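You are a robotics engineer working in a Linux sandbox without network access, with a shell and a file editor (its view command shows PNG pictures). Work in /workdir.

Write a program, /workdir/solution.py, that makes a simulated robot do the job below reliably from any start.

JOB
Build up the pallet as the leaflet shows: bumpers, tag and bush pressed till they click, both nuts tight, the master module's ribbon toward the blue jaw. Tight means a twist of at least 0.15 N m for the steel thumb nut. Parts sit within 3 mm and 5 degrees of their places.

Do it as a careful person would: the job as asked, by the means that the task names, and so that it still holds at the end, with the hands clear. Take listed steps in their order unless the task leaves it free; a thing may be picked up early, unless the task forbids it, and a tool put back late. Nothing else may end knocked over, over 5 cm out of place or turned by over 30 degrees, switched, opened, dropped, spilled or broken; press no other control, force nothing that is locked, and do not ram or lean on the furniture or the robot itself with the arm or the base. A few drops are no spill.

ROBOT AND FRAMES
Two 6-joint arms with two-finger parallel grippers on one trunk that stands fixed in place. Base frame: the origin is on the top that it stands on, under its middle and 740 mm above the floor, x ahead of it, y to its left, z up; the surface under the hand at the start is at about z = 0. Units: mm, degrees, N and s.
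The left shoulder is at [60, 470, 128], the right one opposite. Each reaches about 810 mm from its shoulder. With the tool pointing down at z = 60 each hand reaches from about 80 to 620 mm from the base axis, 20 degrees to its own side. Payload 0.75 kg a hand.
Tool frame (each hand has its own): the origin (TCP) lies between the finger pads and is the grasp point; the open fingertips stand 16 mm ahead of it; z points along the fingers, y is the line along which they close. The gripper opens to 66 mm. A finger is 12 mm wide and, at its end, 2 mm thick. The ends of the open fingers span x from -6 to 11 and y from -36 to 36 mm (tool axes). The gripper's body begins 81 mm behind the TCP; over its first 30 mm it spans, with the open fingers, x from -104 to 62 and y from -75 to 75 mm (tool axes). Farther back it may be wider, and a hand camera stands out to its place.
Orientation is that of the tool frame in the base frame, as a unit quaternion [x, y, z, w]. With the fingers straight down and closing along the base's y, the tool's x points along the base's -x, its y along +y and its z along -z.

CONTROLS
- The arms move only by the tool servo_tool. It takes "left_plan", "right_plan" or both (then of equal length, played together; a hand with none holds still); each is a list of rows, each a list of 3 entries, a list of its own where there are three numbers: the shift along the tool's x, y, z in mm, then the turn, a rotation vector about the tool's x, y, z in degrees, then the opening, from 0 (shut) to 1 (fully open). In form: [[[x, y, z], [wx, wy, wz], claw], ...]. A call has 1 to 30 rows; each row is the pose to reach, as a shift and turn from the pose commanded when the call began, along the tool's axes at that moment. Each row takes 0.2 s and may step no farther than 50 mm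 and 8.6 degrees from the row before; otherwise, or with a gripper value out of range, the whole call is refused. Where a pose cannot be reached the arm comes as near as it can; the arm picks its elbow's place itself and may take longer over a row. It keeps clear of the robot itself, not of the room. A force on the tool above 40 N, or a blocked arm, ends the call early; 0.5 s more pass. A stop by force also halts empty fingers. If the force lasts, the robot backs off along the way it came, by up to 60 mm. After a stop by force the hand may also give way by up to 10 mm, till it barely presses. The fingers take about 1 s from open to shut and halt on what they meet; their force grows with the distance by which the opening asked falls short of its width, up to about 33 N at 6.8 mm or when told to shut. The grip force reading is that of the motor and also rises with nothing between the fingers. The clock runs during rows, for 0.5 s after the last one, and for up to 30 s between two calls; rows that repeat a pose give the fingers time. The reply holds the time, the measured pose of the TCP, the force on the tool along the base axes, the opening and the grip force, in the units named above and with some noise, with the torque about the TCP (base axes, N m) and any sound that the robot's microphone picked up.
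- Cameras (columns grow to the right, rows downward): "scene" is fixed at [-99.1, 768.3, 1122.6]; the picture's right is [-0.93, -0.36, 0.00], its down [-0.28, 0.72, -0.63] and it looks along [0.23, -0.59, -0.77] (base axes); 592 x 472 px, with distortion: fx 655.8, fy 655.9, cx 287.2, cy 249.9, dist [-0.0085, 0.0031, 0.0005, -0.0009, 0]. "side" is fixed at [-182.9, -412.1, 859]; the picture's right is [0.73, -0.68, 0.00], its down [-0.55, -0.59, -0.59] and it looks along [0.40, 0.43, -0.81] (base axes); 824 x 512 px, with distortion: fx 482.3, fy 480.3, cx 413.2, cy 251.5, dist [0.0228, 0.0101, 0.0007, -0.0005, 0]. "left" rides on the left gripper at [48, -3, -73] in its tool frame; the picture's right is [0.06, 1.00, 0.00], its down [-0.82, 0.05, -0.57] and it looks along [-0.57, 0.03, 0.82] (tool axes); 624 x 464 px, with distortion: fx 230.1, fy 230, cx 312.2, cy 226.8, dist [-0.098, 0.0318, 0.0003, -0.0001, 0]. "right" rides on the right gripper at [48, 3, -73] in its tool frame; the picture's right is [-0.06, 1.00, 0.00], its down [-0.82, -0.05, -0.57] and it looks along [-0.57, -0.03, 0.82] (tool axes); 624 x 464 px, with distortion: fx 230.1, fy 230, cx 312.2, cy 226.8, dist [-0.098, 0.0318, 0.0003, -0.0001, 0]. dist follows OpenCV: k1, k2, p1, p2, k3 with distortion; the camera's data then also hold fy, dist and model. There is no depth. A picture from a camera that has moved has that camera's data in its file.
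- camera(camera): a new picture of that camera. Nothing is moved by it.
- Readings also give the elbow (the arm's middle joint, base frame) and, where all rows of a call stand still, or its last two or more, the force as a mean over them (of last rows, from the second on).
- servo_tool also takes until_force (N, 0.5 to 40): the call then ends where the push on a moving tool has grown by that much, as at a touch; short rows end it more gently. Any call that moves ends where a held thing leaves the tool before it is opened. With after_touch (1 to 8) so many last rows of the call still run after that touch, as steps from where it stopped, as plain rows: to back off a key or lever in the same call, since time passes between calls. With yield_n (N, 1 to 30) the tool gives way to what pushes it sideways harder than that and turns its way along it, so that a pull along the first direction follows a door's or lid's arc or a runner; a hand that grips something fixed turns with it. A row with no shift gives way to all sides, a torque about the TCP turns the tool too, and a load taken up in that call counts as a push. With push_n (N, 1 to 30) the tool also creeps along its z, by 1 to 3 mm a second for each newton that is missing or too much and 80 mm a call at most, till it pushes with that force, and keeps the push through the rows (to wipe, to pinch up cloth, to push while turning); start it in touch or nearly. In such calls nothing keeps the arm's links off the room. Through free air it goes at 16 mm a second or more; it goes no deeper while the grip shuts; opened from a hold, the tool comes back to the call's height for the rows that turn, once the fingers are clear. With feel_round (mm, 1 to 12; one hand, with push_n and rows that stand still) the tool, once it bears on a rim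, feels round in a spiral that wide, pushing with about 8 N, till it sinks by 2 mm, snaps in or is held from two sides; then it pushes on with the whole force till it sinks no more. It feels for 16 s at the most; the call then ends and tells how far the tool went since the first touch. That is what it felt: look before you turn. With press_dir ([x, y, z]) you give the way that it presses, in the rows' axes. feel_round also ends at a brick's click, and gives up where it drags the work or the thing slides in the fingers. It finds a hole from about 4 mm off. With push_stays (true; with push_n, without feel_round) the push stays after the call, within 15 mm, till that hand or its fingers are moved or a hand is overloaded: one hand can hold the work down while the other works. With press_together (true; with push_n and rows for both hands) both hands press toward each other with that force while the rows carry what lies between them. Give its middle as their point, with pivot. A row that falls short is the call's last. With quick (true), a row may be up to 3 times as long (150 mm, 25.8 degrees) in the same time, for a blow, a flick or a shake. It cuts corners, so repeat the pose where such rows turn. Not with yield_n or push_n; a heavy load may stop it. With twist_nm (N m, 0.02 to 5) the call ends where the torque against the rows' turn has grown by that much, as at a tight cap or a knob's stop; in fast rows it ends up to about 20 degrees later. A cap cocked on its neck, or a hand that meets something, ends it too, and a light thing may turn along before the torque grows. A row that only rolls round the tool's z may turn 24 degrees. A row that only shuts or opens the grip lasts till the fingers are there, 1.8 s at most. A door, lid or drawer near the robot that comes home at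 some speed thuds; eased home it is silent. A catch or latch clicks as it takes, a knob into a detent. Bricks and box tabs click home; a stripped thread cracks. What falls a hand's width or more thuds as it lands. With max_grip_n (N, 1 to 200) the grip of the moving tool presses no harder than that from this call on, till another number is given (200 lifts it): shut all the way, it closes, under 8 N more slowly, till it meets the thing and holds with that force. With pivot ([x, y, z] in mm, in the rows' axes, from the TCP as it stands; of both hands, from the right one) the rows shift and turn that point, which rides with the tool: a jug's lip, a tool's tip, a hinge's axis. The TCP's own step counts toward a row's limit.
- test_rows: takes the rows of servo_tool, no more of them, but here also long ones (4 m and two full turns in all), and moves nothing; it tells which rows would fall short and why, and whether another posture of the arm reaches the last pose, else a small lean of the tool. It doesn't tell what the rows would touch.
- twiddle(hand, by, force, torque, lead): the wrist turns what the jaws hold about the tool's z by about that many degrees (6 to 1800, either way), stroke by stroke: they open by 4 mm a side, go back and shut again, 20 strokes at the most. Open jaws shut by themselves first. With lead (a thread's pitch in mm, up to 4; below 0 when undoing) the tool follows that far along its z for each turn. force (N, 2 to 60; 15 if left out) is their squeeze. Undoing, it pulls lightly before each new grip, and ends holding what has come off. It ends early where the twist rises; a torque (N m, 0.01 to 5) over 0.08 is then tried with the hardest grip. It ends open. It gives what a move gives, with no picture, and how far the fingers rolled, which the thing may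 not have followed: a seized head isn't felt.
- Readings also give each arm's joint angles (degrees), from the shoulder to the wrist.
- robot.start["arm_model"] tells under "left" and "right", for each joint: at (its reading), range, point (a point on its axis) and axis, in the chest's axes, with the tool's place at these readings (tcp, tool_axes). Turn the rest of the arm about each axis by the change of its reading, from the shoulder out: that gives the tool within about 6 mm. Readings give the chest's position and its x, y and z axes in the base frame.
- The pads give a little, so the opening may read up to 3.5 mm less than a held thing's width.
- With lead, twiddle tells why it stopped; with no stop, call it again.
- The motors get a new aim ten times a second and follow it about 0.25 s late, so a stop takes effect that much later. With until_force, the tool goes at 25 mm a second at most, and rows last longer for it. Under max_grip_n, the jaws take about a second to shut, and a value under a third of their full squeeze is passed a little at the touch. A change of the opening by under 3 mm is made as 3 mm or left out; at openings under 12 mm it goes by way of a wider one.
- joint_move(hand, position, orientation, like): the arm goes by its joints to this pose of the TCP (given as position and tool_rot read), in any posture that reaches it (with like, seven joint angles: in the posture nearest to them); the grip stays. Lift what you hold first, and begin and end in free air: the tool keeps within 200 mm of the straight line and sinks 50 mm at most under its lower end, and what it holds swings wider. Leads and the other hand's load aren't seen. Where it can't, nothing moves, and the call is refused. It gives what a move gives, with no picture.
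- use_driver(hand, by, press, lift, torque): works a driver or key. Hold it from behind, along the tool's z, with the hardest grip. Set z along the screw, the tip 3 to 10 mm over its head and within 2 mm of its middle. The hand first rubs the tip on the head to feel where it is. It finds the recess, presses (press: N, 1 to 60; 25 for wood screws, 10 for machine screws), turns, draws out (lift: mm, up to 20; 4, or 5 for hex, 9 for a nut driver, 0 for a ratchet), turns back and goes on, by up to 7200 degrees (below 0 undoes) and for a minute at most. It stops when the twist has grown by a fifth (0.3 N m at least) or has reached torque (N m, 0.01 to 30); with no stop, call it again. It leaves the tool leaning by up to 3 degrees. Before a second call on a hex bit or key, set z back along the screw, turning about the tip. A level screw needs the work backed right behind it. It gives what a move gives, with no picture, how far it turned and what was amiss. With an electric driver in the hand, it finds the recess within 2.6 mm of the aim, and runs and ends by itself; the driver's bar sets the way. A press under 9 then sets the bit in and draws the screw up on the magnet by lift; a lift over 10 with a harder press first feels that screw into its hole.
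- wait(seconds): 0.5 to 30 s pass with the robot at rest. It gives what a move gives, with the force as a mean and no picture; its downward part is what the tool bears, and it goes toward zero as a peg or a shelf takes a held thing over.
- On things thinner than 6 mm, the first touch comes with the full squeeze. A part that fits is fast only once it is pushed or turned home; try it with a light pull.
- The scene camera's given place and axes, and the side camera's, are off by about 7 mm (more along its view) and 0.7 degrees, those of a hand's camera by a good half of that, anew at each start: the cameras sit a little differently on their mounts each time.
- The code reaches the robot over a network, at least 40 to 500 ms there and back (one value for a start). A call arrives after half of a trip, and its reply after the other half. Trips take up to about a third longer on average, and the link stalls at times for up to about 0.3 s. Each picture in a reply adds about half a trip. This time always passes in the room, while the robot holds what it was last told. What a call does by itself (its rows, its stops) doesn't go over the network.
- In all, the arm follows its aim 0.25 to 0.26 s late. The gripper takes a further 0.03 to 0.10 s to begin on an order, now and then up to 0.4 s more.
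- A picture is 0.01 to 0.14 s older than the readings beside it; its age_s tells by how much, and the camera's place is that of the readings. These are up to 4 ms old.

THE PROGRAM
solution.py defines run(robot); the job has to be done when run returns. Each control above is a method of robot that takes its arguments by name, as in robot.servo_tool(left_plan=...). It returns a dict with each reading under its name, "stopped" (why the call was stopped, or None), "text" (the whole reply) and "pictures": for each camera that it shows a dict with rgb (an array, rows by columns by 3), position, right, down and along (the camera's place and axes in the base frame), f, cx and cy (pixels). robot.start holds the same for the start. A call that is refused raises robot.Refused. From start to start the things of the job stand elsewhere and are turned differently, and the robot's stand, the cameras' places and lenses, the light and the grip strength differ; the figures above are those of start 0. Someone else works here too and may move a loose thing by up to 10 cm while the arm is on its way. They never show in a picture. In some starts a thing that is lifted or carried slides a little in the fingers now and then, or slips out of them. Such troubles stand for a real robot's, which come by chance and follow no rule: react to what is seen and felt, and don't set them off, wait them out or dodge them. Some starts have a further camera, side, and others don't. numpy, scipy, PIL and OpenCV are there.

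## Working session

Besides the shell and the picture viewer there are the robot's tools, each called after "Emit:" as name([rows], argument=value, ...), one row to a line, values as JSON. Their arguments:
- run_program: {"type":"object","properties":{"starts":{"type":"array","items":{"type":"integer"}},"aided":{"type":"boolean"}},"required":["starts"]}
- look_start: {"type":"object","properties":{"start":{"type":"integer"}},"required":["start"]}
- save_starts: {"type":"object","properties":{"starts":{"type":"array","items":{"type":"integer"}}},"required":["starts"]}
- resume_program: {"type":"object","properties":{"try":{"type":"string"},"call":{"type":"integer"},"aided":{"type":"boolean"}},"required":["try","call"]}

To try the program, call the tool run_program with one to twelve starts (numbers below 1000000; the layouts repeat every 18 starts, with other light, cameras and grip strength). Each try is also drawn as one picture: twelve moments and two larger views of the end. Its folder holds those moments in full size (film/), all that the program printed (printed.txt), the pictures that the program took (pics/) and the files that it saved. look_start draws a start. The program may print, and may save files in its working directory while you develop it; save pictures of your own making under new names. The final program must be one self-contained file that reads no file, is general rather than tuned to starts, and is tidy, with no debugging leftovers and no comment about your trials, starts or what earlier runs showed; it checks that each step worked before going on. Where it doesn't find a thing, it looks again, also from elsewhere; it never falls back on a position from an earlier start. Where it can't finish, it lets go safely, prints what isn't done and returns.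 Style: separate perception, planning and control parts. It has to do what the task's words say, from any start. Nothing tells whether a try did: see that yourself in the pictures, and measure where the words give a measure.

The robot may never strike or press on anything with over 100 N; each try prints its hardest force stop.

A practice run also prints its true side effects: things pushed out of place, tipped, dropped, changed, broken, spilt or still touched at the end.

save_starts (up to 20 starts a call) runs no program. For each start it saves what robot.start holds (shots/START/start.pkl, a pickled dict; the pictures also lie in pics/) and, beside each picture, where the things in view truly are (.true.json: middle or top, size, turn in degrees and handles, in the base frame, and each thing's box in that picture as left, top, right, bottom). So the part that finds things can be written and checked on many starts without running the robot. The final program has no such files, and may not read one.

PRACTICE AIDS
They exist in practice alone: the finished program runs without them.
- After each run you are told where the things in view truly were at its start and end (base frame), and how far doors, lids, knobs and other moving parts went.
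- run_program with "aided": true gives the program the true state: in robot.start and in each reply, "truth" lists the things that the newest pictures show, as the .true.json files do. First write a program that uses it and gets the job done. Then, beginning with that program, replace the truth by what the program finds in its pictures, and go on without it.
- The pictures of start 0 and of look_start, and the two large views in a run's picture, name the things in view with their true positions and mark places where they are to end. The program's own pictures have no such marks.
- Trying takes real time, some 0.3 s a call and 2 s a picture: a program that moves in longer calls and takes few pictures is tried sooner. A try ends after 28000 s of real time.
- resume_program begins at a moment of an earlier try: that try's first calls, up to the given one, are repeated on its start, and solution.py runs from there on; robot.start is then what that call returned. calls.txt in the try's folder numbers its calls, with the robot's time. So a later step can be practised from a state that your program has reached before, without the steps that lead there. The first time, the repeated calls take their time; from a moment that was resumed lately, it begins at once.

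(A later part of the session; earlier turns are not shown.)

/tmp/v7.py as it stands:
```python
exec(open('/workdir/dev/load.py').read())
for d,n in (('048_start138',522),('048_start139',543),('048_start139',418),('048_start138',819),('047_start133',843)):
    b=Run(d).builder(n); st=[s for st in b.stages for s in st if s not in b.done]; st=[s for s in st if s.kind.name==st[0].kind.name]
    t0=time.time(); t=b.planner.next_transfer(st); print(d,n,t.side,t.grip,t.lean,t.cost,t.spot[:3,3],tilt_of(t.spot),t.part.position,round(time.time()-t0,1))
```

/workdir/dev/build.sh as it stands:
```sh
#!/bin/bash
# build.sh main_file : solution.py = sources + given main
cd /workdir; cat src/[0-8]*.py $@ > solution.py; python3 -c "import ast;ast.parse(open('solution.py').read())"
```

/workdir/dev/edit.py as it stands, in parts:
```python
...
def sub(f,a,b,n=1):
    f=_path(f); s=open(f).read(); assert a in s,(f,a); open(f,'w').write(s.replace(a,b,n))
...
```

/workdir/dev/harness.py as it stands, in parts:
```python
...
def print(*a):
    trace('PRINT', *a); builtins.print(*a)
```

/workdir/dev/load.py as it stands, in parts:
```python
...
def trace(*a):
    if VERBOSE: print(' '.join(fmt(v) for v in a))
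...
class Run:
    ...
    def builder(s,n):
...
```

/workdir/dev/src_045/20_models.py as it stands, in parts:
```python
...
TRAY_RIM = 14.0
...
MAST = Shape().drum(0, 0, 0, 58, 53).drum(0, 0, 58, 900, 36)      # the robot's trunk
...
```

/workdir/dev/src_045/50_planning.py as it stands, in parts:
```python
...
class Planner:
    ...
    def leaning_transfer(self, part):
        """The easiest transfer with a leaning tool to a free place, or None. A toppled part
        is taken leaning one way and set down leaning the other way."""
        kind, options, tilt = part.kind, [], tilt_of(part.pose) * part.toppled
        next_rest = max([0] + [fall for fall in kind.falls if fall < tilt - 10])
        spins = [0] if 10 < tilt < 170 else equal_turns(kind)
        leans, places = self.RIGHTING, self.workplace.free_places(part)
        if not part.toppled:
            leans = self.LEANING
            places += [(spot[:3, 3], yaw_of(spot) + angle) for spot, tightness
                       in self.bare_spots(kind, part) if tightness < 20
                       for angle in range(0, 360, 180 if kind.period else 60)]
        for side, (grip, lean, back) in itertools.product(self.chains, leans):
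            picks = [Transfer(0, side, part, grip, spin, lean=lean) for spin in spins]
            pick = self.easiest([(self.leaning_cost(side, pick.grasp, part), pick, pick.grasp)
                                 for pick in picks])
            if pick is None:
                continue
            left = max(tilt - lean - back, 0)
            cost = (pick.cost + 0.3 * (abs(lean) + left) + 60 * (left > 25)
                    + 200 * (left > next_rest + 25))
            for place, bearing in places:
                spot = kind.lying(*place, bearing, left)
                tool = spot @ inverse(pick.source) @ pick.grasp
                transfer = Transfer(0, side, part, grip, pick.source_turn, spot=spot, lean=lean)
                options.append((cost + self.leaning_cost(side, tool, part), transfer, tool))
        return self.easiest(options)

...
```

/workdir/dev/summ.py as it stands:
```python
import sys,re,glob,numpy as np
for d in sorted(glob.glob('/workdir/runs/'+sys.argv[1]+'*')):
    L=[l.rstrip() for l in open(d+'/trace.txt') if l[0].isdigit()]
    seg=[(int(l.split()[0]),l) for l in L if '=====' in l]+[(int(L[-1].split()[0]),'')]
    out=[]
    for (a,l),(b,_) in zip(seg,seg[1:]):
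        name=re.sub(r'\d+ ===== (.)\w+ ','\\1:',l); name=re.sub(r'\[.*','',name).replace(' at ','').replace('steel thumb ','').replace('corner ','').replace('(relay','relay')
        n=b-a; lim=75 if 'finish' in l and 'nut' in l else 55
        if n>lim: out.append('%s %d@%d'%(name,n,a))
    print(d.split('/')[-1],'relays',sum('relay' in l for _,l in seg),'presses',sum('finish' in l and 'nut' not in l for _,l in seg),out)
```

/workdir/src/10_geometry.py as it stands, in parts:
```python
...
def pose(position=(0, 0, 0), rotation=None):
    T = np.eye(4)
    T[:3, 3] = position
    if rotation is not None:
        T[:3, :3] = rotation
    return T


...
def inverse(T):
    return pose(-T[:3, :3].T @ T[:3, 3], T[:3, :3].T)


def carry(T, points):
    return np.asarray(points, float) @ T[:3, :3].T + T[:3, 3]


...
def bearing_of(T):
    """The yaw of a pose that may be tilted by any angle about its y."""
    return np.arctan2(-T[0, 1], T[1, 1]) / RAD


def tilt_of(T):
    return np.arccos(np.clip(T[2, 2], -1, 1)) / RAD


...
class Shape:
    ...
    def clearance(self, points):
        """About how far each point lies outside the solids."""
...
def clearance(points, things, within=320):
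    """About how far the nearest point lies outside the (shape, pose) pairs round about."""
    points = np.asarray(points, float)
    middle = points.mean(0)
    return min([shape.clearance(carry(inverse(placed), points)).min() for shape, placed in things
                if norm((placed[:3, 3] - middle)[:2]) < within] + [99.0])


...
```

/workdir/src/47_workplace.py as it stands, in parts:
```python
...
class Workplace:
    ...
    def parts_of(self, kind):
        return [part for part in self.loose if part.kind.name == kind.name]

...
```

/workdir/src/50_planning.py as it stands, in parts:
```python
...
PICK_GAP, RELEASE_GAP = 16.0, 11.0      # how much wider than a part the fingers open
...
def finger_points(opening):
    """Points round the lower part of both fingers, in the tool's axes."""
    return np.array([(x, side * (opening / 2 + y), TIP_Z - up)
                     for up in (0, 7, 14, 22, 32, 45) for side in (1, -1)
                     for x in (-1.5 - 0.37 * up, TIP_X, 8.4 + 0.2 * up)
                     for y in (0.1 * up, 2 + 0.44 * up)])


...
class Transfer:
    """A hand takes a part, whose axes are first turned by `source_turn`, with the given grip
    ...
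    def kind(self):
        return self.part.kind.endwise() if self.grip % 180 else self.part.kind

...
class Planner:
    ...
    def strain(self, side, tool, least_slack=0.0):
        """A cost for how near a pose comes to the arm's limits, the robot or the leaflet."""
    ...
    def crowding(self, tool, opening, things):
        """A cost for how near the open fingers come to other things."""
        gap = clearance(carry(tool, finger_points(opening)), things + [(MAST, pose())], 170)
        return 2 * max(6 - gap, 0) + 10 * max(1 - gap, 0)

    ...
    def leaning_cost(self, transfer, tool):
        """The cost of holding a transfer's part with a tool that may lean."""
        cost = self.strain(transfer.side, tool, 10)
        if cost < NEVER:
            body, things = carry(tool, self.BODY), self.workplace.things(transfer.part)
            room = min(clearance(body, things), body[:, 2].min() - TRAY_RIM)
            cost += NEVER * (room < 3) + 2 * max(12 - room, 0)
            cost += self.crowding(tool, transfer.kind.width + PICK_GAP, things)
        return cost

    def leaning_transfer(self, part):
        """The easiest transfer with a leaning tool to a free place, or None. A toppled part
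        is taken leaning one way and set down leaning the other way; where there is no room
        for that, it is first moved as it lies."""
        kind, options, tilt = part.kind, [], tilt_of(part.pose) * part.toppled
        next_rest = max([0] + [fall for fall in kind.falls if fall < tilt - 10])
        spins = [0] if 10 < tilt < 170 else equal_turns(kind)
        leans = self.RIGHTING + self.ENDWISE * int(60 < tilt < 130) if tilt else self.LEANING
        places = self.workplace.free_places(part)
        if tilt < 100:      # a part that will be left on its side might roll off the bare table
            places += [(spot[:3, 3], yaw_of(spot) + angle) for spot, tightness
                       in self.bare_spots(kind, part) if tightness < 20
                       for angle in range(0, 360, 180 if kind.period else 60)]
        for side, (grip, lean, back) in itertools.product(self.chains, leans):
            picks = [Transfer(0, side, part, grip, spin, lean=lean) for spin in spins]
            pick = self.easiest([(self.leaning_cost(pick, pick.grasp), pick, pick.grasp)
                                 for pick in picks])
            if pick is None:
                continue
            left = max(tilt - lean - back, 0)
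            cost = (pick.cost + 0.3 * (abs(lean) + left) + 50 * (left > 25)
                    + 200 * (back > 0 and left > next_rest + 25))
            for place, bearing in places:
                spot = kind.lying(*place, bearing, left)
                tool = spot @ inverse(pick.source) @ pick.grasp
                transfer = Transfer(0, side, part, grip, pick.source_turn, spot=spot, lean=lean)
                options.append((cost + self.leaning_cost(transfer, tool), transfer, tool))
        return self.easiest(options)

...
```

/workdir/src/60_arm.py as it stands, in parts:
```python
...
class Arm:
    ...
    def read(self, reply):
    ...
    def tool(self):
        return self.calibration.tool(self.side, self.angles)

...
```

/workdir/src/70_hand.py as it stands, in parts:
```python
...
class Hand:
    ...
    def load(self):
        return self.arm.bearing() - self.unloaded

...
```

```bash
cd /workdir; cat dev/load.py; cat > /tmp/v8.py <<'EOF'
exec(open('/workdir/dev/load.py').read())
for d,n in (('048_start138',522),('048_start139',543),('047_start133',843)):
    b=Run(d).builder(n); st=[s for st in b.stages for s in st if s not in b.done]; st=[s for s in st if s.kind.name==st[0].kind.name]
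    self=b.planner; part=self.workplace.parts_of(st[0].kind)[0]
    print(d,part.kind.name,part.position,tilt_of(part.pose),'pallet frame',carry(inverse(b.workplace.pallet),part.position), 'bearing',bearing_of(inverse(b.workplace.pallet)@part.pose))
    for side,(grip,lean,back) in itertools.product(self.chains,self.RIGHTING+self.ENDWISE):
        t=Transfer(0,side,part,grip,0,lean=lean); tool=t.grasp
        body,things=carry(tool,self.BODY),self.workplace.things(part)
        room=min(clearance(body,things),body[:,2].min()-TRAY_RIM)
        gap=clearance(carry(tool,finger_points(t.kind.width+PICK_GAP)),things+[(MAST,pose())],170)
        print('  ',side,grip,lean,'strain %.0f room %.1f gap %.1f'%(self.strain(side,tool,10),room,gap),'cost %.0f'%self.leaning_cost(t,tool), tool[:3,3])
EOF
dev/build.sh dev/harness.py; OMP_NUM_THREADS=1 timeout 500 python3 /tmp/v8.py
```

```text
import glob,pickle,sys,os,json,time
for f in sorted(glob.glob('/workdir/src/[0-8]*.py')): exec(compile(open(f).read(),f,'exec'))
exec(open('/workdir/dev/show.py').read())
exec(open('/workdir/dev/harness.py').read().split('import builtins')[0])
import copy
def trace(*a):
    if VERBOSE: print(' '.join(fmt(v) for v in a))
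VERBOSE=False
np.set_printoptions(precision=2,suppress=True,linewidth=200)
def draw(pic,outs,f=2,crop=None):
    im=zoom(pic.rgb,f).copy()
    for o in outs:
        if o is None or not o.count: continue
        off,w=o.matches(np.zeros(o.count),0.8)
        for p,ww in zip(o.pixels,w):
            cv2.circle(im,tuple(np.round(((p+.5)*f-.5)*8).astype(int)),7,(0,255,0) if ww>.4 else (255,0,0),-1,cv2.LINE_AA,3)
    if crop is not None: im=im[int(crop[1]*f):int(crop[3]*f),int(crop[0]*f):int(crop[2]*f)]
    return im
class Run:
    def __init__(s,d):
        s.d=d; p='/workdir/runs/'+d
        s.log=pickle.load(open(p+'/log.pkl','rb')); s.states=pickle.load(open(p+'/states.pkl','rb'))
        cams=[e for e in s.log if e['call']=='camera']
        fs=sorted([f for f in glob.glob(p+'/pics/*.png') if not os.path.basename(f).startswith('000_')],key=lambda f:int(os.path.basename(f).split('_')[0]))[-len(cams):]
        s.cam={e['n']:(e,f) for e,f in zip(cams,fs)}
        s.lines=[(int(l.split()[0]),l.rstrip()) for l in open(p+'/trace.txt') if l[0].isdigit()]
    def rgb(s,n): return cv2.imread(s.cam[n][1])[:,:,::-1].copy()
    def builder(s,n):
        if not s.states:
            b=Run('026_start18').builder(0); b.workplace.loose=[]
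            for i,e in enumerate(s.log):
                if e['call']=='camera' and i and s.log[i-1]['call']!='camera':
                    r=s.log[i-1]['reply']; sd=e['side']; d=e['reply']['pictures'][sd]
                    given=pose(d['position'],Rotation.from_matrix(np.array([d['right'],d['down'],d['along']],float).T).as_matrix())
                    b.calibration.mounts[sd]=inverse(pose(r[sd+'_position'],Rotation.from_quat(r[sd+'_tool_rot']).as_matrix()))@given
            return b
        ks=[k for k in s.states if k<n] or [min(s.states)]
        return load_state(zlib.decompress(s.states[max(ks)]),None)
    def view(s,n,b=None,after=False):
        """view, builder; calibration values as before (or after) that picture"""
        e=s.cam[n][0]; b=b or s.builder(n); b.calibration.values=e['cal'].copy()
        if after:
            nxt=[k for k in s.cam if k>n]
            if nxt: b.calibration.values=s.cam[min(nxt)][0]['cal'].copy()
        b.calibration.loosen(0)
        return View(Picture(dict(e['reply']['pictures'][e['side']],rgb=s.rgb(n))),b.calibration,e['side'],e['angles'],e['width']),b
    def truth(s,n): return things(s.cam[n][0]['reply'])
class Refused(Exception): pass
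048_start138 steel thumb nut [199.74 -89.75   4.26] 89.51619464024138 pallet frame [ 91.25 -75.56   4.26] bearing -158.33356499577343
   left 0 0 strain 1000 room 46.8 gap -3.9 cost 1000 [197.43 -84.32  22.78]
   left 0 32 strain 1000 room 4.9 gap -5.3 cost 1000 [195.35 -79.43  19.31]
   left 180 0 strain 14 room 49.8 gap -4.0 cost 85 [200.09 -90.57  22.78]
   left 180 43 strain 4 room 4.2 gap -4.3 cost 94 [196.8  -82.83  22.14]
   left 90 0 strain 14 room 31.8 gap -3.2 cost 74 [196.61 -91.08  22.76]
   left 270 0 strain 14 room 46.8 gap -3.2 cost 75 [202.87 -88.41  22.76]
   right 0 0 strain 4 room 46.8 gap -3.9 cost 73 [197.43 -84.32  22.78]
   right 0 32 strain 5 room 4.9 gap -5.3 cost 105 [195.35 -79.43  19.31]
   right 180 0 strain 4 room 49.8 gap -4.0 cost 74 [200.09 -90.57  22.78]
   right 180 43 strain 5 room 4.2 gap -4.3 cost 95 [196.8  -82.83  22.14]
   right 90 0 strain 4 room 31.8 gap -3.2 cost 64 [196.61 -91.08  22.76]
   right 270 0 strain 4 room 46.8 gap -3.2 cost 65 [202.87 -88.41  22.76]
048_start139 steel thumb nut [198.23  89.05   3.17] 87.66614836185477 pallet frame [-90.6  -24.84   3.17] bearing 6.930946349497521
   left 0 0 strain 4 room 45.8 gap -0.4 cost 31 [198.84  83.18  21.78]
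   left 0 32 strain 5 room -3.8 gap -3.0 cost 1094 [199.4  77.9  18.3]
   left 180 0 strain 1000 room 30.8 gap -0.4 cost 1000 [198.13  89.94  21.78]
   left 180 43 strain 1000 room -3.4 gap -2.6 cost 1000 [199.01  81.57  21.14]
   left 90 0 strain 4 room 51.7 gap -3.7 cost 70 [201.61  89.4   21.67]
   left 270 0 strain 4 room 39.7 gap -3.7 cost 70 [194.85  88.69  21.67]
   right 0 0 strain 15 room 45.8 gap -0.4 cost 42 [198.84  83.18  21.78]
   right 0 32 strain 8 room -3.8 gap -3.0 cost 1097 [199.4  77.9  18.3]
   right 180 0 strain 14 room 30.8 gap -0.4 cost 41 [198.13  89.94  21.78]
   right 180 43 strain 4 room -3.4 gap -2.6 cost 1088 [199.01  81.57  21.14]
   right 90 0 strain 14 room 51.7 gap -3.7 cost 80 [201.61  89.4   21.67]
   right 270 0 strain 13 room 39.7 gap -3.7 cost 79 [194.85  88.69  21.67]
047_start133 master module [284.99 -45.34  -5.51] 90.43840033221697 pallet frame [98.37 18.8  -5.51] bearing -138.86701611553923
   left 0 0 strain 15 room 37.2 gap 2.4 cost 22 [287.32 -48.09  19.04]
   left 0 32 strain 9 room -3.7 gap -2.9 cost 1096 [283.89 -44.03  15.57]
   left 180 0 strain 13 room 16.2 gap 3.2 cost 18 [291.71 -53.28  19.04]
   left 180 43 strain 4 room -3.8 gap -3.3 cost 1097 [286.27 -46.85  18.4 ]
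   left 90 0 strain 10 room 34.4 gap -3.2 cost 70 [282.4  -47.53  18.99]
   left 270 0 strain 9 room 37.2 gap -3.2 cost 70 [287.59 -43.14  18.99]
   right 0 0 strain 5 room 37.2 gap 2.4 cost 12 [287.32 -48.09  19.04]
   right 0 32 strain 5 room -3.7 gap -2.9 cost 1093 [283.89 -44.03  15.57]
   right 180 0 strain 5 room 16.2 gap 3.2 cost 10 [291.71 -53.28  19.04]
   right 180 43 strain 5 room -3.8 gap -3.3 cost 1099 [286.27 -46.85  18.4 ]
   right 90 0 strain 7 room 34.4 gap -3.2 cost 68 [282.4  -47.53  18.99]
   right 270 0 strain 5 room 37.2 gap -3.2 cost 65 [287.59 -43.14  18.99]
```

```bash
cd /workdir; cat dev/edit.py; cat > /tmp/e1.py <<'EOF'
exec(open('/workdir/dev/edit.py').read())
sub('50_planning.py','''                    + 200 * (back > 0 and left > next_rest + 25))''','''                    + 200 * (left > next_rest + 25))''')
sub('50_planning.py','''            cost += self.crowding(tool, transfer.kind.width + PICK_GAP, things)''','''            cost += 3 * self.crowding(tool, transfer.kind.width + PICK_GAP, things)''')
EOF
python3 /tmp/e1.py; grep -n "3 \* self.crowding" src/50_planning.py; OMP_NUM_THREADS=1 timeout 500 python3 /tmp/v7.py; dev/build.sh dev/harness.py
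```

```text
def _path(f): return f if '/' in f else '/workdir/src/'+f+('' if f.endswith('.py') else '.py')
def sub(f,a,b,n=1):
    f=_path(f); s=open(f).read(); assert a in s,(f,a); open(f,'w').write(s.replace(a,b,n))
def between(f,a,b,new):
    f=_path(f); s=open(f).read(); i=s.index(a); j=s.index(b,i) if b else len(s); open(f,'w').write(s[:i]+new+s[j:])
214:            cost += 3 * self.crowding(tool, transfer.kind.width + PICK_GAP, things)
048_start138 522 right 180 43 261.5159679440188 [ 261.35 -308.43    2.89] 14.516194640241375 [199.74 -89.75   4.26] 1.2
048_start139 543 left 0 0 151.57392576777184 [250.64 291.    10.86] 44.666148361854766 [198.23  89.05   3.17] 1.1
048_start139 418 right 0 0 133.5619547037133 [ 150.39 -250.02    3.73] 0.0 [ 176.31 -164.54    2.02] 0.7
048_start138 819 right 0 32 23.140462623928535 [ 202.65 -279.46    4.92] 13.556896293910636 [ 202.41 -279.01    8.32] 0.9
047_start133 843 right 180 0 291.3897923124282 [ 234.49 -258.39   17.65] 58.43840033221698 [284.99 -45.34  -5.51] 2.2
```

Emit:
run_program(starts=[125,126,127,145,146,147], aided=true)

```text
start 125: the program ran to its end; ended at 1594 s after 888 calls; force stops 0; side effects: none; picture: runs/049_start125/film.png
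truly, at the start (base frame, mm): switch target middle [152.0, -156.0, 10.0], turned 20.0 degrees; spacer pillar middle [324.0, 420.0, 14.0], turned -118.0 degrees; spacer pillar middle [208.0, -311.0, 14.0], turned -70.0 degrees; nest plate middle [346.0, 328.0, 13.0], turned -118.0 degrees; nest insert middle [220.0, -148.0, 11.0], turned -70.0 degrees; jaw block middle [244.0, -213.0, 15.0], turned -70.0 degrees; master module middle [267.0, -276.0, 18.0], turned 110.0 degrees; lens sleeve middle [262.0, 305.0, 16.0], turned -118.0 degrees; corner bumper middle [267.0, 451.0, 11.0], turned -118.0 degrees; corner bumper middle [147.0, -334.0, 11.0], turned -70.0 degrees; corner bumper middle [239.0, 400.0, 11.0], turned -118.0 degrees; corner bumper middle [128.0, -279.0, 11.0], turned -70.0 degrees; steel thumb nut middle [296.0, 367.0, 12.0], turned -118.0 degrees; steel thumb nut middle [188.0, -255.0, 12.0], turned -70.0 degrees; data tag middle [210.0, 345.0, 11.0], turned -118.0 degrees; sleeve bush middle [106.0, -221.0, 11.0], turned -70.0 degrees
truly, at the end (base frame, mm): switch target middle [214.0, 28.0, 20.0], turned 92.0 degrees; spacer pillar middle [270.0, 113.0, 24.0], turned -93.0 degrees; spacer pillar middle [273.0, -3.0, 24.0], turned -68.0 degrees; nest plate middle [271.0, 54.0, 42.0], turned -88.0 degrees; nest insert middle [270.0, 67.0, 49.0], turned -88.0 degrees; jaw block middle [272.0, 36.0, 52.0], turned -88.0 degrees; master module middle [271.0, 67.0, 66.0], turned -88.0 degrees; lens sleeve middle [329.0, 56.0, 29.0], turned -113.0 degrees; corner bumper middle [207.0, -13.0, 21.0], turned -120.0 degrees; corner bumper middle [203.0, 119.0, 21.0], turned 171.0 degrees; corner bumper middle [335.0, 123.0, 21.0], turned -118.0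 degrees; corner bumper middle [339.0, -9.0, 21.0], turned -69.0 degrees; steel thumb nut middle [269.0, 113.0, 49.0], turned -128.0 degrees; steel thumb nut middle [272.0, -3.0, 49.0], turned -90.0 degrees; data tag middle [212.0, 79.0, 21.0], turned -175.0 degrees; sleeve bush middle [329.0, 56.0, 21.0], turned 9.0 degrees
Trying again: the steel thumb nut slipped out of the fingers
Trying again: the steel thumb nut slipped out of the fingers
The pallet is built up.

start 126: the program ran to its end; ended at 1045 s after 689 calls; force stops 0; side effects: none; picture: runs/049_start126/film.png
truly, at the start (base frame, mm): switch target middle [201.0, -188.0, 10.0], turned 17.0 degrees; spacer pillar middle [269.0, 376.0, 14.0], turned -70.0 degrees; spacer pillar middle [249.0, -346.0, 14.0], turned -73.0 degrees; nest plate middle [352.0, 331.0, 13.0], turned -70.0 degrees; nest insert middle [269.0, -183.0, 11.0], turned -73.0 degrees; jaw block middle [290.0, -249.0, 15.0], turned -73.0 degrees; master module middle [310.0, -313.0, 18.0], turned 107.0 degrees; lens sleeve middle [313.0, 254.0, 16.0], turned -70.0 degrees; corner bumper middle [208.0, 354.0, 11.0], turned -70.0 degrees; corner bumper middle [187.0, -365.0, 11.0], turned -73.0 degrees; corner bumper middle [228.0, 299.0, 11.0], turned -70.0 degrees; corner bumper middle [170.0, -309.0, 11.0], turned -73.0 degrees; steel thumb nut middle [289.0, 320.0, 12.0], turned -70.0 degrees; steel thumb nut middle [232.0, -288.0, 12.0], turned -73.0 degrees; data tag middle [249.0, 241.0, 11.0], turned -70.0 degrees; sleeve bush middle [152.0, -250.0, 11.0], turned -73.0 degrees
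truly, at the end (base frame, mm): switch target middle [213.0, -25.0, 20.0], turned 90.0 degrees; spacer pillar middle [271.0, 59.0, 24.0], turned -72.0 degrees; spacer pillar middle [271.0, -57.0, 24.0], turned -75.0 degrees; nest plate middle [271.0, 0.0, 42.0], turned -91.0 degrees; nest insert middle [271.0, 12.0, 49.0], turned -91.0 degrees; jaw block middle [270.0, -19.0, 52.0], turned -91.0 degrees; master module middle [272.0, 13.0, 66.0], turned -90.0 degrees; lens sleeve middle [328.0, 1.0, 29.0], turned -72.0 degrees; corner bumper middle [337.0, 67.0, 21.0], turned -42.0 degrees; corner bumper middle [336.0, -65.0, 21.0], turned -149.0 degrees; corner bumper middle [205.0, 67.0, 21.0], turned -103.0 degrees; corner bumper middle [204.0, -65.0, 21.0], turned -69.0 degrees; steel thumb nut middle [271.0, 59.0, 49.0], turned -96.0 degrees; steel thumb nut middle [270.0, -57.0, 49.0], turned -100.0 degrees; data tag middle [213.0, 27.0, 21.0], turned -87.0 degrees; sleeve bush middle [329.0, 1.0, 21.0], turned -75.0 degrees
Trying again: the corner bumper isn't where it was seen
The pallet is built up.

start 127: the program ran to its end; ended at 1230 s after 823 calls; force stops 0; side effects: none; picture: runs/049_start127/film.png
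truly, at the start (base frame, mm): switch target middle [217.0, -113.0, 10.0], turned 13.0 degrees; spacer pillar middle [289.0, 414.0, 14.0], turned -92.0 degrees; spacer pillar middle [253.0, -274.0, 14.0], turned -77.0 degrees; nest plate middle [350.0, 342.0, 13.0], turned -92.0 degrees; nest insert middle [286.0, -113.0, 11.0], turned -77.0 degrees; jaw block middle [301.0, -182.0, 15.0], turned -77.0 degrees; master module middle [316.0, -247.0, 18.0], turned 103.0 degrees; lens sleeve middle [285.0, 284.0, 16.0], turned -92.0 degrees; corner bumper middle [224.0, 416.0, 11.0], turned -92.0 degrees; corner bumper middle [190.0, -288.0, 11.0], turned -77.0 degrees; corner bumper middle [222.0, 358.0, 11.0], turned -92.0 degrees; corner bumper middle [177.0, -232.0, 11.0], turned -77.0 degrees; steel thumb nut middle [287.0, 354.0, 12.0], turned -92.0 degrees; steel thumb nut middle [240.0, -216.0, 12.0], turned -77.0 degrees; data tag middle [220.0, 296.0, 11.0], turned -92.0 degrees; sleeve bush middle [164.0, -171.0, 11.0], turned -77.0 degrees
truly, at the end (base frame, mm): switch target middle [212.0, 79.0, 20.0], turned -91.0 degrees; spacer pillar middle [272.0, 162.0, 24.0], turned -93.0 degrees; spacer pillar middle [269.0, 46.0, 24.0], turned -79.0 degrees; nest plate middle [270.0, 103.0, 42.0], turned -91.0 degrees; nest insert middle [271.0, 115.0, 49.0], turned 89.0 degrees; jaw block middle [271.0, 84.0, 52.0], turned -91.0 degrees; master module middle [272.0, 115.0, 66.0], turned -91.0 degrees; lens sleeve middle [328.0, 103.0, 29.0], turned -94.0 degrees; corner bumper middle [338.0, 169.0, 21.0], turned -48.0 degrees; corner bumper middle [335.0, 37.0, 21.0], turned -79.0 degrees; corner bumper middle [203.0, 39.0, 21.0], turned -123.0 degrees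; corner bumper middle [206.0, 171.0, 21.0], turned 27.0 degrees; steel thumb nut middle [272.0, 162.0, 49.0], turned -118.0 degrees; steel thumb nut middle [270.0, 46.0, 49.0], turned -104.0 degrees; data tag middle [213.0, 131.0, 21.0], turned -108.0 degrees; sleeve bush middle [329.0, 103.0, 21.0], turned -65.0 degrees
Trying again: the switch target slipped out of the fingers
The pallet is built up.

start 145: the program ran to its end; ended at 1187 s after 841 calls; force stops 0; side effects: none; picture: runs/049_start145/film.png
truly, at the start (base frame, mm): switch target middle [217.0, -113.0, 10.0], turned 13.0 degrees; spacer pillar middle [289.0, 414.0, 14.0], turned -92.0 degrees; spacer pillar middle [253.0, -274.0, 14.0], turned -77.0 degrees; nest plate middle [350.0, 342.0, 13.0], turned -92.0 degrees; nest insert middle [286.0, -113.0, 11.0], turned -77.0 degrees; jaw block middle [301.0, -182.0, 15.0], turned -77.0 degrees; master module middle [316.0, -247.0, 18.0], turned 103.0 degrees; lens sleeve middle [285.0, 284.0, 16.0], turned -92.0 degrees; corner bumper middle [224.0, 416.0, 11.0], turned -92.0 degrees; corner bumper middle [190.0, -288.0, 11.0], turned -77.0 degrees; corner bumper middle [222.0, 358.0, 11.0], turned -92.0 degrees; corner bumper middle [177.0, -232.0, 11.0], turned -77.0 degrees; steel thumb nut middle [287.0, 354.0, 12.0], turned -92.0 degrees; steel thumb nut middle [240.0, -216.0, 12.0], turned -77.0 degrees; data tag middle [220.0, 296.0, 11.0], turned -92.0 degrees; sleeve bush middle [164.0, -171.0, 11.0], turned -77.0 degrees
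truly, at the end (base frame, mm): switch target middle [216.0, 76.0, 20.0], turned 90.0 degrees; spacer pillar middle [274.0, 160.0, 24.0], turned -92.0 degrees; spacer pillar middle [273.0, 44.0, 24.0], turned -78.0 degrees; nest plate middle [274.0, 102.0, 42.0], turned -90.0 degrees; nest insert middle [274.0, 113.0, 49.0], turned -90.0 degrees; jaw block middle [274.0, 83.0, 52.0], turned -90.0 degrees; master module middle [273.0, 113.0, 66.0], turned -90.0 degrees; lens sleeve middle [331.0, 102.0, 29.0], turned -77.0 degrees; corner bumper middle [339.0, 168.0, 21.0], turned -61.0 degrees; corner bumper middle [339.0, 36.0, 21.0], turned -78.0 degrees; corner bumper middle [207.0, 36.0, 21.0], turned -122.0 degrees; corner bumper middle [207.0, 168.0, 21.0], turned 30.0 degrees; steel thumb nut middle [273.0, 160.0, 49.0], turned -114.0 degrees; steel thumb nut middle [273.0, 44.0, 49.0], turned -103.0 degrees; data tag middle [215.0, 128.0, 21.0], turned -122.0 degrees; sleeve bush middle [331.0, 102.0, 21.0], turned -63.0 degrees
Trying again: the nest plate isn't where it was seen
Trying again: the lens sleeve isn't where it was seen
The pallet is built up.

start 146: the program ran to its end; ended at 1324 s after 833 calls; force stops 0; side effects: none; picture: runs/049_start146/film.png
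truly, at the start (base frame, mm): switch target middle [249.0, -205.0, 10.0], turned 6.0 degrees; spacer pillar middle [165.0, 294.0, 14.0], turned -68.0 degrees; spacer pillar middle [267.0, -369.0, 14.0], turned -84.0 degrees; nest plate middle [250.0, 253.0, 13.0], turned -68.0 degrees; nest insert middle [317.0, -213.0, 11.0], turned -84.0 degrees; jaw block middle [325.0, -282.0, 15.0], turned -84.0 degrees; master module middle [333.0, -349.0, 18.0], turned 96.0 degrees; lens sleeve middle [214.0, 174.0, 16.0], turned -68.0 degrees; corner bumper middle [105.0, 270.0, 11.0], turned -68.0 degrees; corner bumper middle [203.0, -377.0, 11.0], turned -84.0 degrees; corner bumper middle [127.0, 216.0, 11.0], turned -68.0 degrees; corner bumper middle [196.0, -319.0, 11.0], turned -84.0 degrees; steel thumb nut middle [188.0, 239.0, 12.0], turned -68.0 degrees; steel thumb nut middle [261.0, -310.0, 12.0], turned -84.0 degrees; data tag middle [150.0, 159.0, 11.0], turned -68.0 degrees; sleeve bush middle [189.0, -257.0, 11.0], turned -84.0 degrees
truly, at the end (base frame, mm): switch target middle [166.0, -78.0, 20.0], turned 89.0 degrees; spacer pillar middle [223.0, -111.0, 24.0], turned 110.0 degrees; spacer pillar middle [226.0, 5.0, 24.0], turned -85.0 degrees; nest plate middle [225.0, -53.0, 42.0], turned -91.0 degrees; nest insert middle [225.0, -41.0, 49.0], turned -91.0 degrees; jaw block middle [224.0, -73.0, 52.0], turned -91.0 degrees; master module middle [225.0, -40.0, 66.0], turned -91.0 degrees; lens sleeve middle [283.0, -54.0, 29.0], turned -73.0 degrees; corner bumper middle [290.0, -120.0, 21.0], turned 171.0 degrees; corner bumper middle [292.0, 12.0, 21.0], turned -84.0 degrees; corner bumper middle [160.0, 14.0, 21.0], turned -69.0 degrees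; corner bumper middle [158.0, -118.0, 21.0], turned -56.0 degrees; steel thumb nut middle [224.0, -111.0, 49.0], turned 39.0 degrees; steel thumb nut middle [226.0, 5.0, 49.0], turned -103.0 degrees; data tag middle [167.0, -27.0, 21.0], turned -70.0 degrees; sleeve bush middle [283.0, -54.0, 21.0], turned -92.0 degrees
Trying again: the sleeve bush at (0, 58) doesn't click
The pallet is built up.

start 147: the program ran to its end; ended at 1238 s after 835 calls; force stops 0; side effects: none; picture: runs/049_start147/film.png
truly, at the start (base frame, mm): switch target middle [239.0, -94.0, 10.0], turned 7.0 degrees; spacer pillar middle [331.0, 481.0, 14.0], turned -102.0 degrees; spacer pillar middle [257.0, -258.0, 14.0], turned -83.0 degrees; nest plate middle [379.0, 400.0, 13.0], turned -102.0 degrees; nest insert middle [307.0, -101.0, 11.0], turned -83.0 degrees; jaw block middle [315.0, -171.0, 15.0], turned -83.0 degrees; master module middle [323.0, -238.0, 18.0], turned 97.0 degrees; lens sleeve middle [305.0, 354.0, 16.0], turned -102.0 degrees; corner bumper middle [268.0, 494.0, 11.0], turned -102.0 degrees; corner bumper middle [193.0, -266.0, 11.0], turned -83.0 degrees; corner bumper middle [256.0, 437.0, 11.0], turned -102.0 degrees; corner bumper middle [186.0, -208.0, 11.0], turned -83.0 degrees; steel thumb nut middle [319.0, 422.0, 12.0], turned -102.0 degrees; steel thumb nut middle [251.0, -199.0, 12.0], turned -83.0 degrees; data tag middle [244.0, 377.0, 11.0], turned -102.0 degrees; sleeve bush middle [179.0, -146.0, 11.0], turned -83.0 degrees
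truly, at the end (base frame, mm): switch target middle [213.0, 78.0, 20.0], turned 90.0 degrees; spacer pillar middle [272.0, 160.0, 24.0], turned -104.0 degrees; spacer pillar middle [270.0, 45.0, 24.0], turned -85.0 degrees; nest plate middle [272.0, 102.0, 42.0], turned -91.0 degrees; nest insert middle [272.0, 114.0, 49.0], turned -91.0 degrees; jaw block middle [272.0, 83.0, 52.0], turned -90.0 degrees; master module middle [272.0, 114.0, 66.0], turned -91.0 degrees; lens sleeve middle [329.0, 102.0, 29.0], turned -103.0 degrees; corner bumper middle [206.0, 169.0, 21.0], turned -108.0 degrees; corner bumper middle [337.0, 36.0, 21.0], turned -87.0 degrees; corner bumper middle [205.0, 37.0, 21.0], turned -118.0 degrees; corner bumper middle [338.0, 168.0, 21.0], turned 6.0 degrees; steel thumb nut middle [272.0, 161.0, 49.0], turned -130.0 degrees; steel thumb nut middle [271.0, 45.0, 49.0], turned -109.0 degrees; data tag middle [214.0, 129.0, 21.0], turned -72.0 degrees; sleeve bush middle [329.0, 102.0, 21.0], turned -73.0 degrees
Trying again: the corner bumper isn't where it was seen
Trying again: the steel thumb nut slipped out of the fingers
The pallet is built up.
```

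```bash
cd /workdir; python3 dev/summ.py 049; for d in runs/049_*; do echo $d; grep -E "felt|seated mb nut|rolled|TRUTH.*nut|PRINT" $d/trace.txt | cut -c1-170; done
```

```text
049_start125 relays 6 presses 1 ['l:finish nut(58, 0) 77@454']
049_start126 relays 0 presses 1 []
049_start127 relays 6 presses 1 []
049_start145 relays 5 presses 2 ['l:finish nut(58, 0) 76@585']
049_start146 relays 3 presses 3 ['l:lens sleeve(0, 58)  67@766']
049_start147 relays 5 presses 1 ['l:finish nut(58, 0) 77@577']
runs/049_start125
439 felt [0.1 -0.6 -1.1]
448 seated mb nut [-0.3 -0.0 2.4]
449 rolled [-0.4 -0.1 2.3]
540 PRINT Trying again: the steel thumb nut slipped out of the fingers
617 PRINT Trying again: the steel thumb nut slipped out of the fingers
645 felt [-0.0 0.0 -0.0]
656 seated mb nut [-0.7 1.0 2.1]
657 rolled [-0.1 0.6 1.9]
888 PRINT The pallet is built up.
runs/049_start126
43 PRINT Trying again: the corner bumper isn't where it was seen
378 felt [-0.0 -0.3 -0.4]
386 seated mb nut [-0.1 -0.1 2.6]
387 rolled [-0.2 0.0 2.5]
483 felt [0.0 -0.1 0.1]
493 seated mb nut [0.0 0.1 2.2]
494 rolled [0.1 0.4 2.0]
689 PRINT The pallet is built up.
runs/049_start127
180 PRINT Trying again: the switch target slipped out of the fingers
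463 felt [0.0 -0.2 0.3]
474 seated mb nut [-0.1 -0.1 2.4]
475 rolled [-0.2 0.4 2.5]
567 felt [0.0 -0.2 -0.3]
576 seated mb nut [0.0 0.2 2.8]
577 rolled [0.1 0.3 2.7]
823 PRINT The pallet is built up.
runs/049_start145
400 PRINT Trying again: the nest plate isn't where it was seen
448 felt [-0.0 0.6 -1.0]
458 seated mb nut [-0.4 0.0 2.5]
459 rolled [0.2 -0.6 2.0]
564 felt [0.0 -0.1 -0.1]
580 seated mb nut [0.3 -0.2 1.5]
581 rolled [-0.0 -0.0 1.3]
809 PRINT Trying again: the lens sleeve isn't where it was seen
841 PRINT The pallet is built up.
runs/049_start146
299 PRINT Trying again: the sleeve bush at (0, 58) doesn't click
469 felt [0.0 0.0 -0.1]
477 seated mb nut [0.5 0.4 2.5]
478 rolled [0.8 0.3 2.1]
605 felt [0.0 -0.1 -0.1]
614 seated mb nut [-0.2 -0.3 2.0]
615 rolled [-0.5 -0.2 2.0]
833 PRINT The pallet is built up.
runs/049_start147
44 PRINT Trying again: the corner bumper isn't where it was seen
419 PRINT Trying again: the steel thumb nut slipped out of the fingers
447 felt [-0.0 0.3 -0.6]
457 seated mb nut [-0.3 0.2 2.1]
458 rolled [0.4 -0.1 2.2]
555 felt [-0.0 0.0 0.1]
573 seated mb nut [-0.0 0.3 2.1]
574 rolled [0.2 0.3 2.2]
835 PRINT The pallet is built up.
```

```bash
cd /workdir; awk '/=====.*sleeve bush/{p=1} /=====.*pillar/{p=0} p' runs/049_start146/trace.txt | cut -c1-200 | head -120
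```

```text
252 ===== right sleeve bush at (0, 58) [193.5 -255.0 4.1] 10.46
257 again sleeve bush 0.75 95 [0.5 -0.3 -1.0 -0.2 -0.9 0.0]
259 again sleeve bush 0.76 134 [0.4 0.3 0.6 -0.6 0.1 -0.0]
260   low [-0.1 -0.6 1.7 -0.1] 0.00 3.78 
261   low [-0.1 -0.6 -0.7 -0.2] -0.72 3.68 
262 closed 20.50 [0.5 -0.8 1.2 0.1 -0.1 0.2]
266 held (0.80 0.80) 127 [0.6 -0.0 0.9 -0.2 -1.2 -0.0]
269 still 0.79 0.80
269   low [0.1 0.2 6.7 0.2] 0.00 2.49 
270   low [0.5 -0.1 4.9 -0.2] 0.47 3.19 
271   low [0.1 0.3 2.6 -0.3] -0.23 3.36 
272   low [0.3 0.2 0.2 0.1] 3.05 3.48 
272   low [0.3 0.2 6.1 0.1] 3.05 3.48 
273   low [0.5 0.6 5.9 0.1] 11.73 7.17 
274   low [0.6 0.6 5.8 0.1] 14.91 10.17 
275   low [0.7 0.5 5.5 0.1] 14.41 11.42 
276   low [0.8 0.5 5.3 0.1] 14.59 13.01 
277   low [0.8 0.4 5.3 0.1] 16.76 14.70 
278   low [0.8 0.5 5.3 0.1] 17.78 15.31 
278 seated e bush [0.8 0.5 -0.7]
284 at seat ((0.74 90 [0.5 0.6 0.4 2.5 -0.4 0.0]) (0.76 90 [0.6 1.2 0.1 4.3 -1.0 0.0]))
284 TRUTH [-3.5 -2.4] (15.00 29.00) 0 -84.00
284 STATE
284 ===== right finish sleeve bush at (0, 58)
287   low [-1.1 -3.1 11.5 0.1] 0.00 4.32 
288   low [-1.6 -2.3 9.0 0.2] 1.26 2.38 
289   low [-0.9 -1.1 9.4 0.2] 2.47 2.74 
290   low [-0.2 -0.4 9.1 0.2] 6.32 4.23 
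291   press [0.0 -0.4 0.6] 9.72 None
292   press [-0.1 -0.0 0.4] 14.85 None
293   press [-0.0 0.3 0.4] 19.68 None
294   press [0.1 0.6 0.3] 24.75 None
295   press [0.2 0.9 0.2] 29.57 None
296   press [0.3 1.1 0.2] 31.36 None
296 pushed [0.3 1.1 0.2] 33.43 None
299 at seat ((0.72 92 [0.2 0.5 1.2 2.4 -0.3 0.0]) (0.63 120 [-0.1 -1.8 4.5 -2.3 0.6 -0.0]))
299 TRUTH [-3.9 -2.7] (15.00 29.00) 0 -90.00
299 PRINT Trying again: the sleeve bush at (0, 58) doesn't click
299 STATE
299 ===== right finish sleeve bush at (0, 58)
302   low [-0.5 -1.4 11.9 0.1] 0.00 4.58 
303   low [-0.4 -1.9 9.4 0.1] 2.06 4.56 
304   low [-0.1 -0.6 9.2 0.1] 4.45 4.41 
305   low [0.0 0.1 9.3 0.1] 6.59 5.27 
306   press [0.0 0.2 1.3] 7.97 None
307   press [0.1 0.5 1.2] 13.74 None
308   press [0.0 1.3 1.2] 19.63 None
309   press [0.1 1.3 1.2] 23.99 None
310   press [0.1 1.3 1.2] 30.14 None
311   press [0.3 1.7 0.3] 28.19 snap
311 pushed [0.3 1.7 0.3] 30.41 snap
314 at seat ((0.72 93 [0.2 0.3 -0.1 1.9 -0.8 -0.0]) (0.73 92 [0.2 0.7 -0.4 3.3 -1.0 -0.0]))
314 TRUTH [-3.3 -1.9] (14.00 28.00) 0 -90.00
314 STATE
```

```bash
cd /workdir; cat src/60_arm.py; cat > /tmp/v9.py <<'EOF'
import glob,re,numpy as np
num=lambda s:[float(x) for x in re.findall(r'-?\d+\.\d+',s)]
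for f in sorted(glob.glob('runs/04[4-9]_start*/trace.txt')+glob.glob('runs/05*_start*/trace.txt')):
    L=open(f).read().splitlines(); cur=None; out=[]
    for l in L:
        if '=====' in l:
            cur=dict(name=l.split('=====')[1].split()[3],loads=[]) if 'finish' in l and 'nut' not in l else None
        elif cur is not None and ' press ' in l:
            cur['loads'].append(num(l)[3])
        elif cur is not None and ' pushed ' in l:
            out.append('%s %.0f/%.0f%s'%(cur['name'],max(cur['loads']+[0]),num(l)[3],'*' if 'snap' in l else ' NO'))
    print(f[5:17],out)
EOF
python3 /tmp/v9.py
```

```text
# ======================================================================================
# Control: one arm
# ======================================================================================

class Arm:
    """Moves the tool to true poses. Each joint trails its aim by an amount that depends on
    the way it last went, so the aim is set joint by joint, with that play taken up."""

    ROW_MM, ROW_DEG = 46.0, 8.0

    def __init__(self, robot, side, chain, calibration, sounds):
        self.robot, self.side, self.chain, self.calibration = robot, side, chain, calibration
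        self.sounds = sounds        # all that the robot has heard
        self.opening = FULL_OPENING
        self.read(robot.start)
        self.aim = self.angles.copy()
        self.bias = np.zeros(6)

    # ---- readings

    def read(self, reply):
        side = self.side
        self.reply = reply
        told = np.array(reply[side + "_joint angles"], float)[Chain.JOINTS]
        T, J = self.chain.forward(told)
        rotation = Rotation.from_quat(reply[side + "_tool_rot"]).as_matrix()
        miss = np.r_[reply[side + "_position"] - T[:3, 3], turn_vector(rotation @ T[:3, :3].T)]
        weight = np.array([1, 1, 1, 1.5, 1.5, 1.5])[:, None]
        self.angles = told + np.linalg.solve(J.T @ (weight * J) + 2 * np.eye(6),
                                             (weight * J).T @ miss)
        self.width = float(reply[side + "_gripper_width"])
        self.force = np.array(reply[side + "_wrist_force"], float)
        self.torque = np.array(reply[side + "_torque"], float)
        return reply

    def listen(self, reply):
        if reply.get("heard"):
            self.sounds.append(str(reply["heard"]))

    def view_in(self, reply):
        return View(Picture(reply["pictures"][self.side]), self.calibration, self.side,
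                    self.angles, self.width)

    def look(self):
        reply = self.robot.camera(camera=self.side)
        self.robot.note(angles=self.angles, width=self.width, side=self.side, cal=self.calibration.values.copy())  #dev
        self.listen(reply)
        return self.view_in(reply)

    @property
    def tool(self):
        return self.calibration.tool(self.side, self.angles)

    def angles_for(self, goal, near):
        """The readings at which the tool is truly at the goal."""
        offsets = self.calibration.offsets(self.side, near)
        true = self.chain.solve(goal, near + offsets)
        return true - self.calibration.offsets(self.side, true - offsets)

    # ---- the joints' play

    def play(self, angles):
        """How far each joint stands from its aim when it rises, and when it falls."""
        shoulder, elbow = -self.chain.forward(angles)[1][2, 1:3] / RAD / 300
        rising = np.array([-0.18, 0.12 * shoulder - 0.15, -0.1, -0.18, -0.3, -0.25])
        falling = np.array([0.15, 1.58 * shoulder + 0.1, 0.9 * elbow, 0.2, 0.25, 0.2])
        return rising + self.bias, falling + self.bias

    def learn_play(self, before):
        rising, falling = self.play(self.angles)
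        lag, went = self.angles - self.aim, self.angles - before
        edge = np.where(went > 0, rising, falling)
        moved = np.abs(went) > (0.1, 0.25, 0.25, 0.4, 0.4, 0.4)
        self.bias += 0.7 * np.where(moved, lag - edge, lag - np.clip(lag, rising, falling))

    def resync(self):
        """After the robot has changed its aim by itself."""
        self.bias[:] = 0
        self.aim = self.angles - np.mean(self.play(self.angles), axis=0)

    # ---- moving

    def servo(self, twists, aim, **options):
        """Plays rows that end at the given joint aim; tells whether nothing stopped them."""
        claw = float(np.clip(self.opening / FULL_OPENING, 0, 1))
        rows = [[t[:3].tolist(), t[3:].tolist(), claw] for t in twists]
        reply = self.read(self.robot.servo_tool(**{self.side + "_plan": rows}, **options))
        self.aim = aim
        self.listen(reply)
        if reply["stopped"] or any("out of reach" in key for key in reply):
            self.resync()
            return False
        return True

    def send(self, aims):
        """Plays a list of joint aims as rows."""
        steps, last = [], self.aim
        for aim in aims:
            step = twist_between(self.chain.place(last), self.chain.place(aim))
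            count = int(max(norm(step[:3]) / self.ROW_MM, norm(step[3:]) / self.ROW_DEG)) + 1
            steps += [last + (aim - last) * (k + 1) / count for k in range(count)]
            last = aim
        for first in range(0, len(steps), 30):
            origin = self.chain.place(self.aim)
            twists = [twist_between(origin, self.chain.place(aim))
                      for aim in steps[first:first + 30]]
            if not self.servo(twists, steps[first:first + 30][-1]):
                return False
        return True

    def aims_along(self, path, ignore):
        """Aims that lead the joints through a list of readings; the first takes up play."""
        aims, here, aim = [], self.angles, self.aim
        for angles in path:
            change = angles - here
            going = np.abs(change) > ignore
            lag = np.where(change > 0, *self.play(angles))
            if not aims:
                aims.append(np.where(going, here - lag, aim))
            here = np.where(going, angles, here)
            aim = np.where(going, angles - lag, aim)
            aims.append(aim)
        return aims

    def path_to(self, goals, speed):
        """Readings along straight lines through the goals, with the wrist kept in range."""
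        path, start, angles = [], self.tool, self.angles
        for goal in goals:
            ends = []
            for T in (start, goal):
                yaw = yaw_of(T @ DOWN)
                lean = turn_vector(T[:3, :3] @ hand_pose((0, 0, 0), yaw)[:3, :3].T)
                ends.append(np.r_[T[:3, 3], lean, wrap(yaw - self.chain.heading(T[:3, 3]))])
            change = twist_between(start, goal)
            count = int(max(norm(change[:3]) / speed, norm(change[3:]) / 6.0,
                            abs(ends[1][6] - ends[0][6]) / 7.0)) + 1
            for k in range(count):
                mix = ends[0] + (ends[1] - ends[0]) * (k + 1) / count
                T = hand_pose(mix[:3], mix[6] + self.chain.heading(mix[:3]))
                angles = self.angles_for(pose(mix[:3], turn(mix[3:6]) @ T[:3, :3]), angles)
                path.append(angles)
            start = goal
        return path

    def move(self, *goals, speed=30.0, opening=None, rest=1):
        """Goes through the goals in free air; tells whether nothing stopped the arm."""
        if opening is not None:
            self.opening = opening
        path = self.path_to(goals, speed)
        before = path[-2] if len(path) > 1 else self.angles
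        aims = self.aims_along(path, (0.02, 0.04, 0.04, 0.1, 0.1, 0.1))
        done = self.send(aims + aims[-1:] * rest)
        if done:
            self.learn_play(before)
        return done

    def nudge(self, shift, spin=0.0):
        """Adds a small shift and turn about the upright, both in base axes, to the aim."""
        J = self.chain.forward(self.angles + self.calibration.offsets(self.side, self.angles))[1]
        change = np.linalg.solve(J, np.r_[shift, 0, 0, spin])
        aim = self.aim + change
        reversed_aim = self.angles + change - np.where(change > 0, *self.play(self.angles))
        if np.sign(change[0]) * (reversed_aim[0] - aim[0]) > 0 and abs(change[0]) > 0.06:
            aim[0] = reversed_aim[0]
        return self.send([aim])

    @property
    def rolled(self):
        """How far the wrist is rolled about the tool's z, which points down."""
        return self.chain.roll_sign * self.angles[5]

    def roll(self, by, pace=22.0, **options):
        shares = np.linspace(0, 1, int(abs(by) / pace) + 2)[1:]
        return self.servo(np.outer(shares, (0, 0, 0, 0, 0, by)),
                          self.aim + (0, 0, 0, 0, 0, self.chain.roll_sign * by), **options)

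    def set_opening(self, opening):
        self.opening = opening
        return self.send([self.aim])

    def bearing(self):
        """The upward force on the tool, as the shoulder's torque tells it."""
        wrist = carry(self.tool, self.chain.wrist) - self.chain.shoulder
        outward = wrist[:2] / norm(wrist[:2])
        return self.force[2] - self.force[:2] @ outward * wrist[2] / norm(wrist[:2])
044_start208 ['bumper 18/21*', 'bush 26/28*']
044_start210 []
045_start120 ['bumper 17/18*', 'bush 24/26*']
045_start121 ['bush 23/24*']
045_start122 ['bush 23/25*']
045_start123 ['bumper 24/27*', 'bumper 19/21*', 'tag 19/22*']
045_start124 ['bumper 19/22*', 'bush 27/28*']
045_start125 ['bumper 29/36 NO', 'bumper 17/20*', 'bush 22/23*']
045_start126 ['bumper 18/20*', 'bush 29/35 NO', 'bush 29/34 NO', 'bush 9/27 NO', 'bush 0/27 NO', 'bush 0/34 NO', 'bush 0/34 NO', 'bush 0/34 NO', 'bush 0/34 NO', 'bush 0/2 NO']
045_start127 ['bush 27/29*']
045_start128 ['bush 26/29*']
045_start129 ['bush 24/27*']
045_start208 ['bumper 17/19*', 'bush 23/26*']
045_start210 ['bumper 20/22*', 'bush 23/25*']
046_start130 ['bush 26/29*']
046_start131 ['bush 25/28*']
046_start132 ['bush 27/30*']
047_start133 ['bush 19/21*']
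047_start134 ['bush 28/30*']
047_start135 ['bush 20/22*']
047_start136 ['bush 26/28*']
047_start137 ['tag 15/18*']
047_start138 ['bush 24/27*']
048_start136 ['bumper 16/18*', 'bush 18/16*']
048_start138 ['bush 25/28*']
048_start139 ['bush 27/29*']
048_start140 ['bush 22/24*']
048_start141 ['tag 16/19*', 'bush 22/25*']
048_start142 ['bumper 16/17*', 'bush 26/28*']
048_start143 ['bush 28/30*']
048_start144 ['bush 26/28*']
049_start125 ['bush 28/31*']
049_start126 ['bush 30/32*']
049_start127 ['bush 28/31*']
049_start145 ['bumper 16/19*', 'bush 27/29*']
049_start146 ['bumper 16/18*', 'bush 31/33 NO', 'bush 30/30*']
049_start147 ['bush 27/30*']
```

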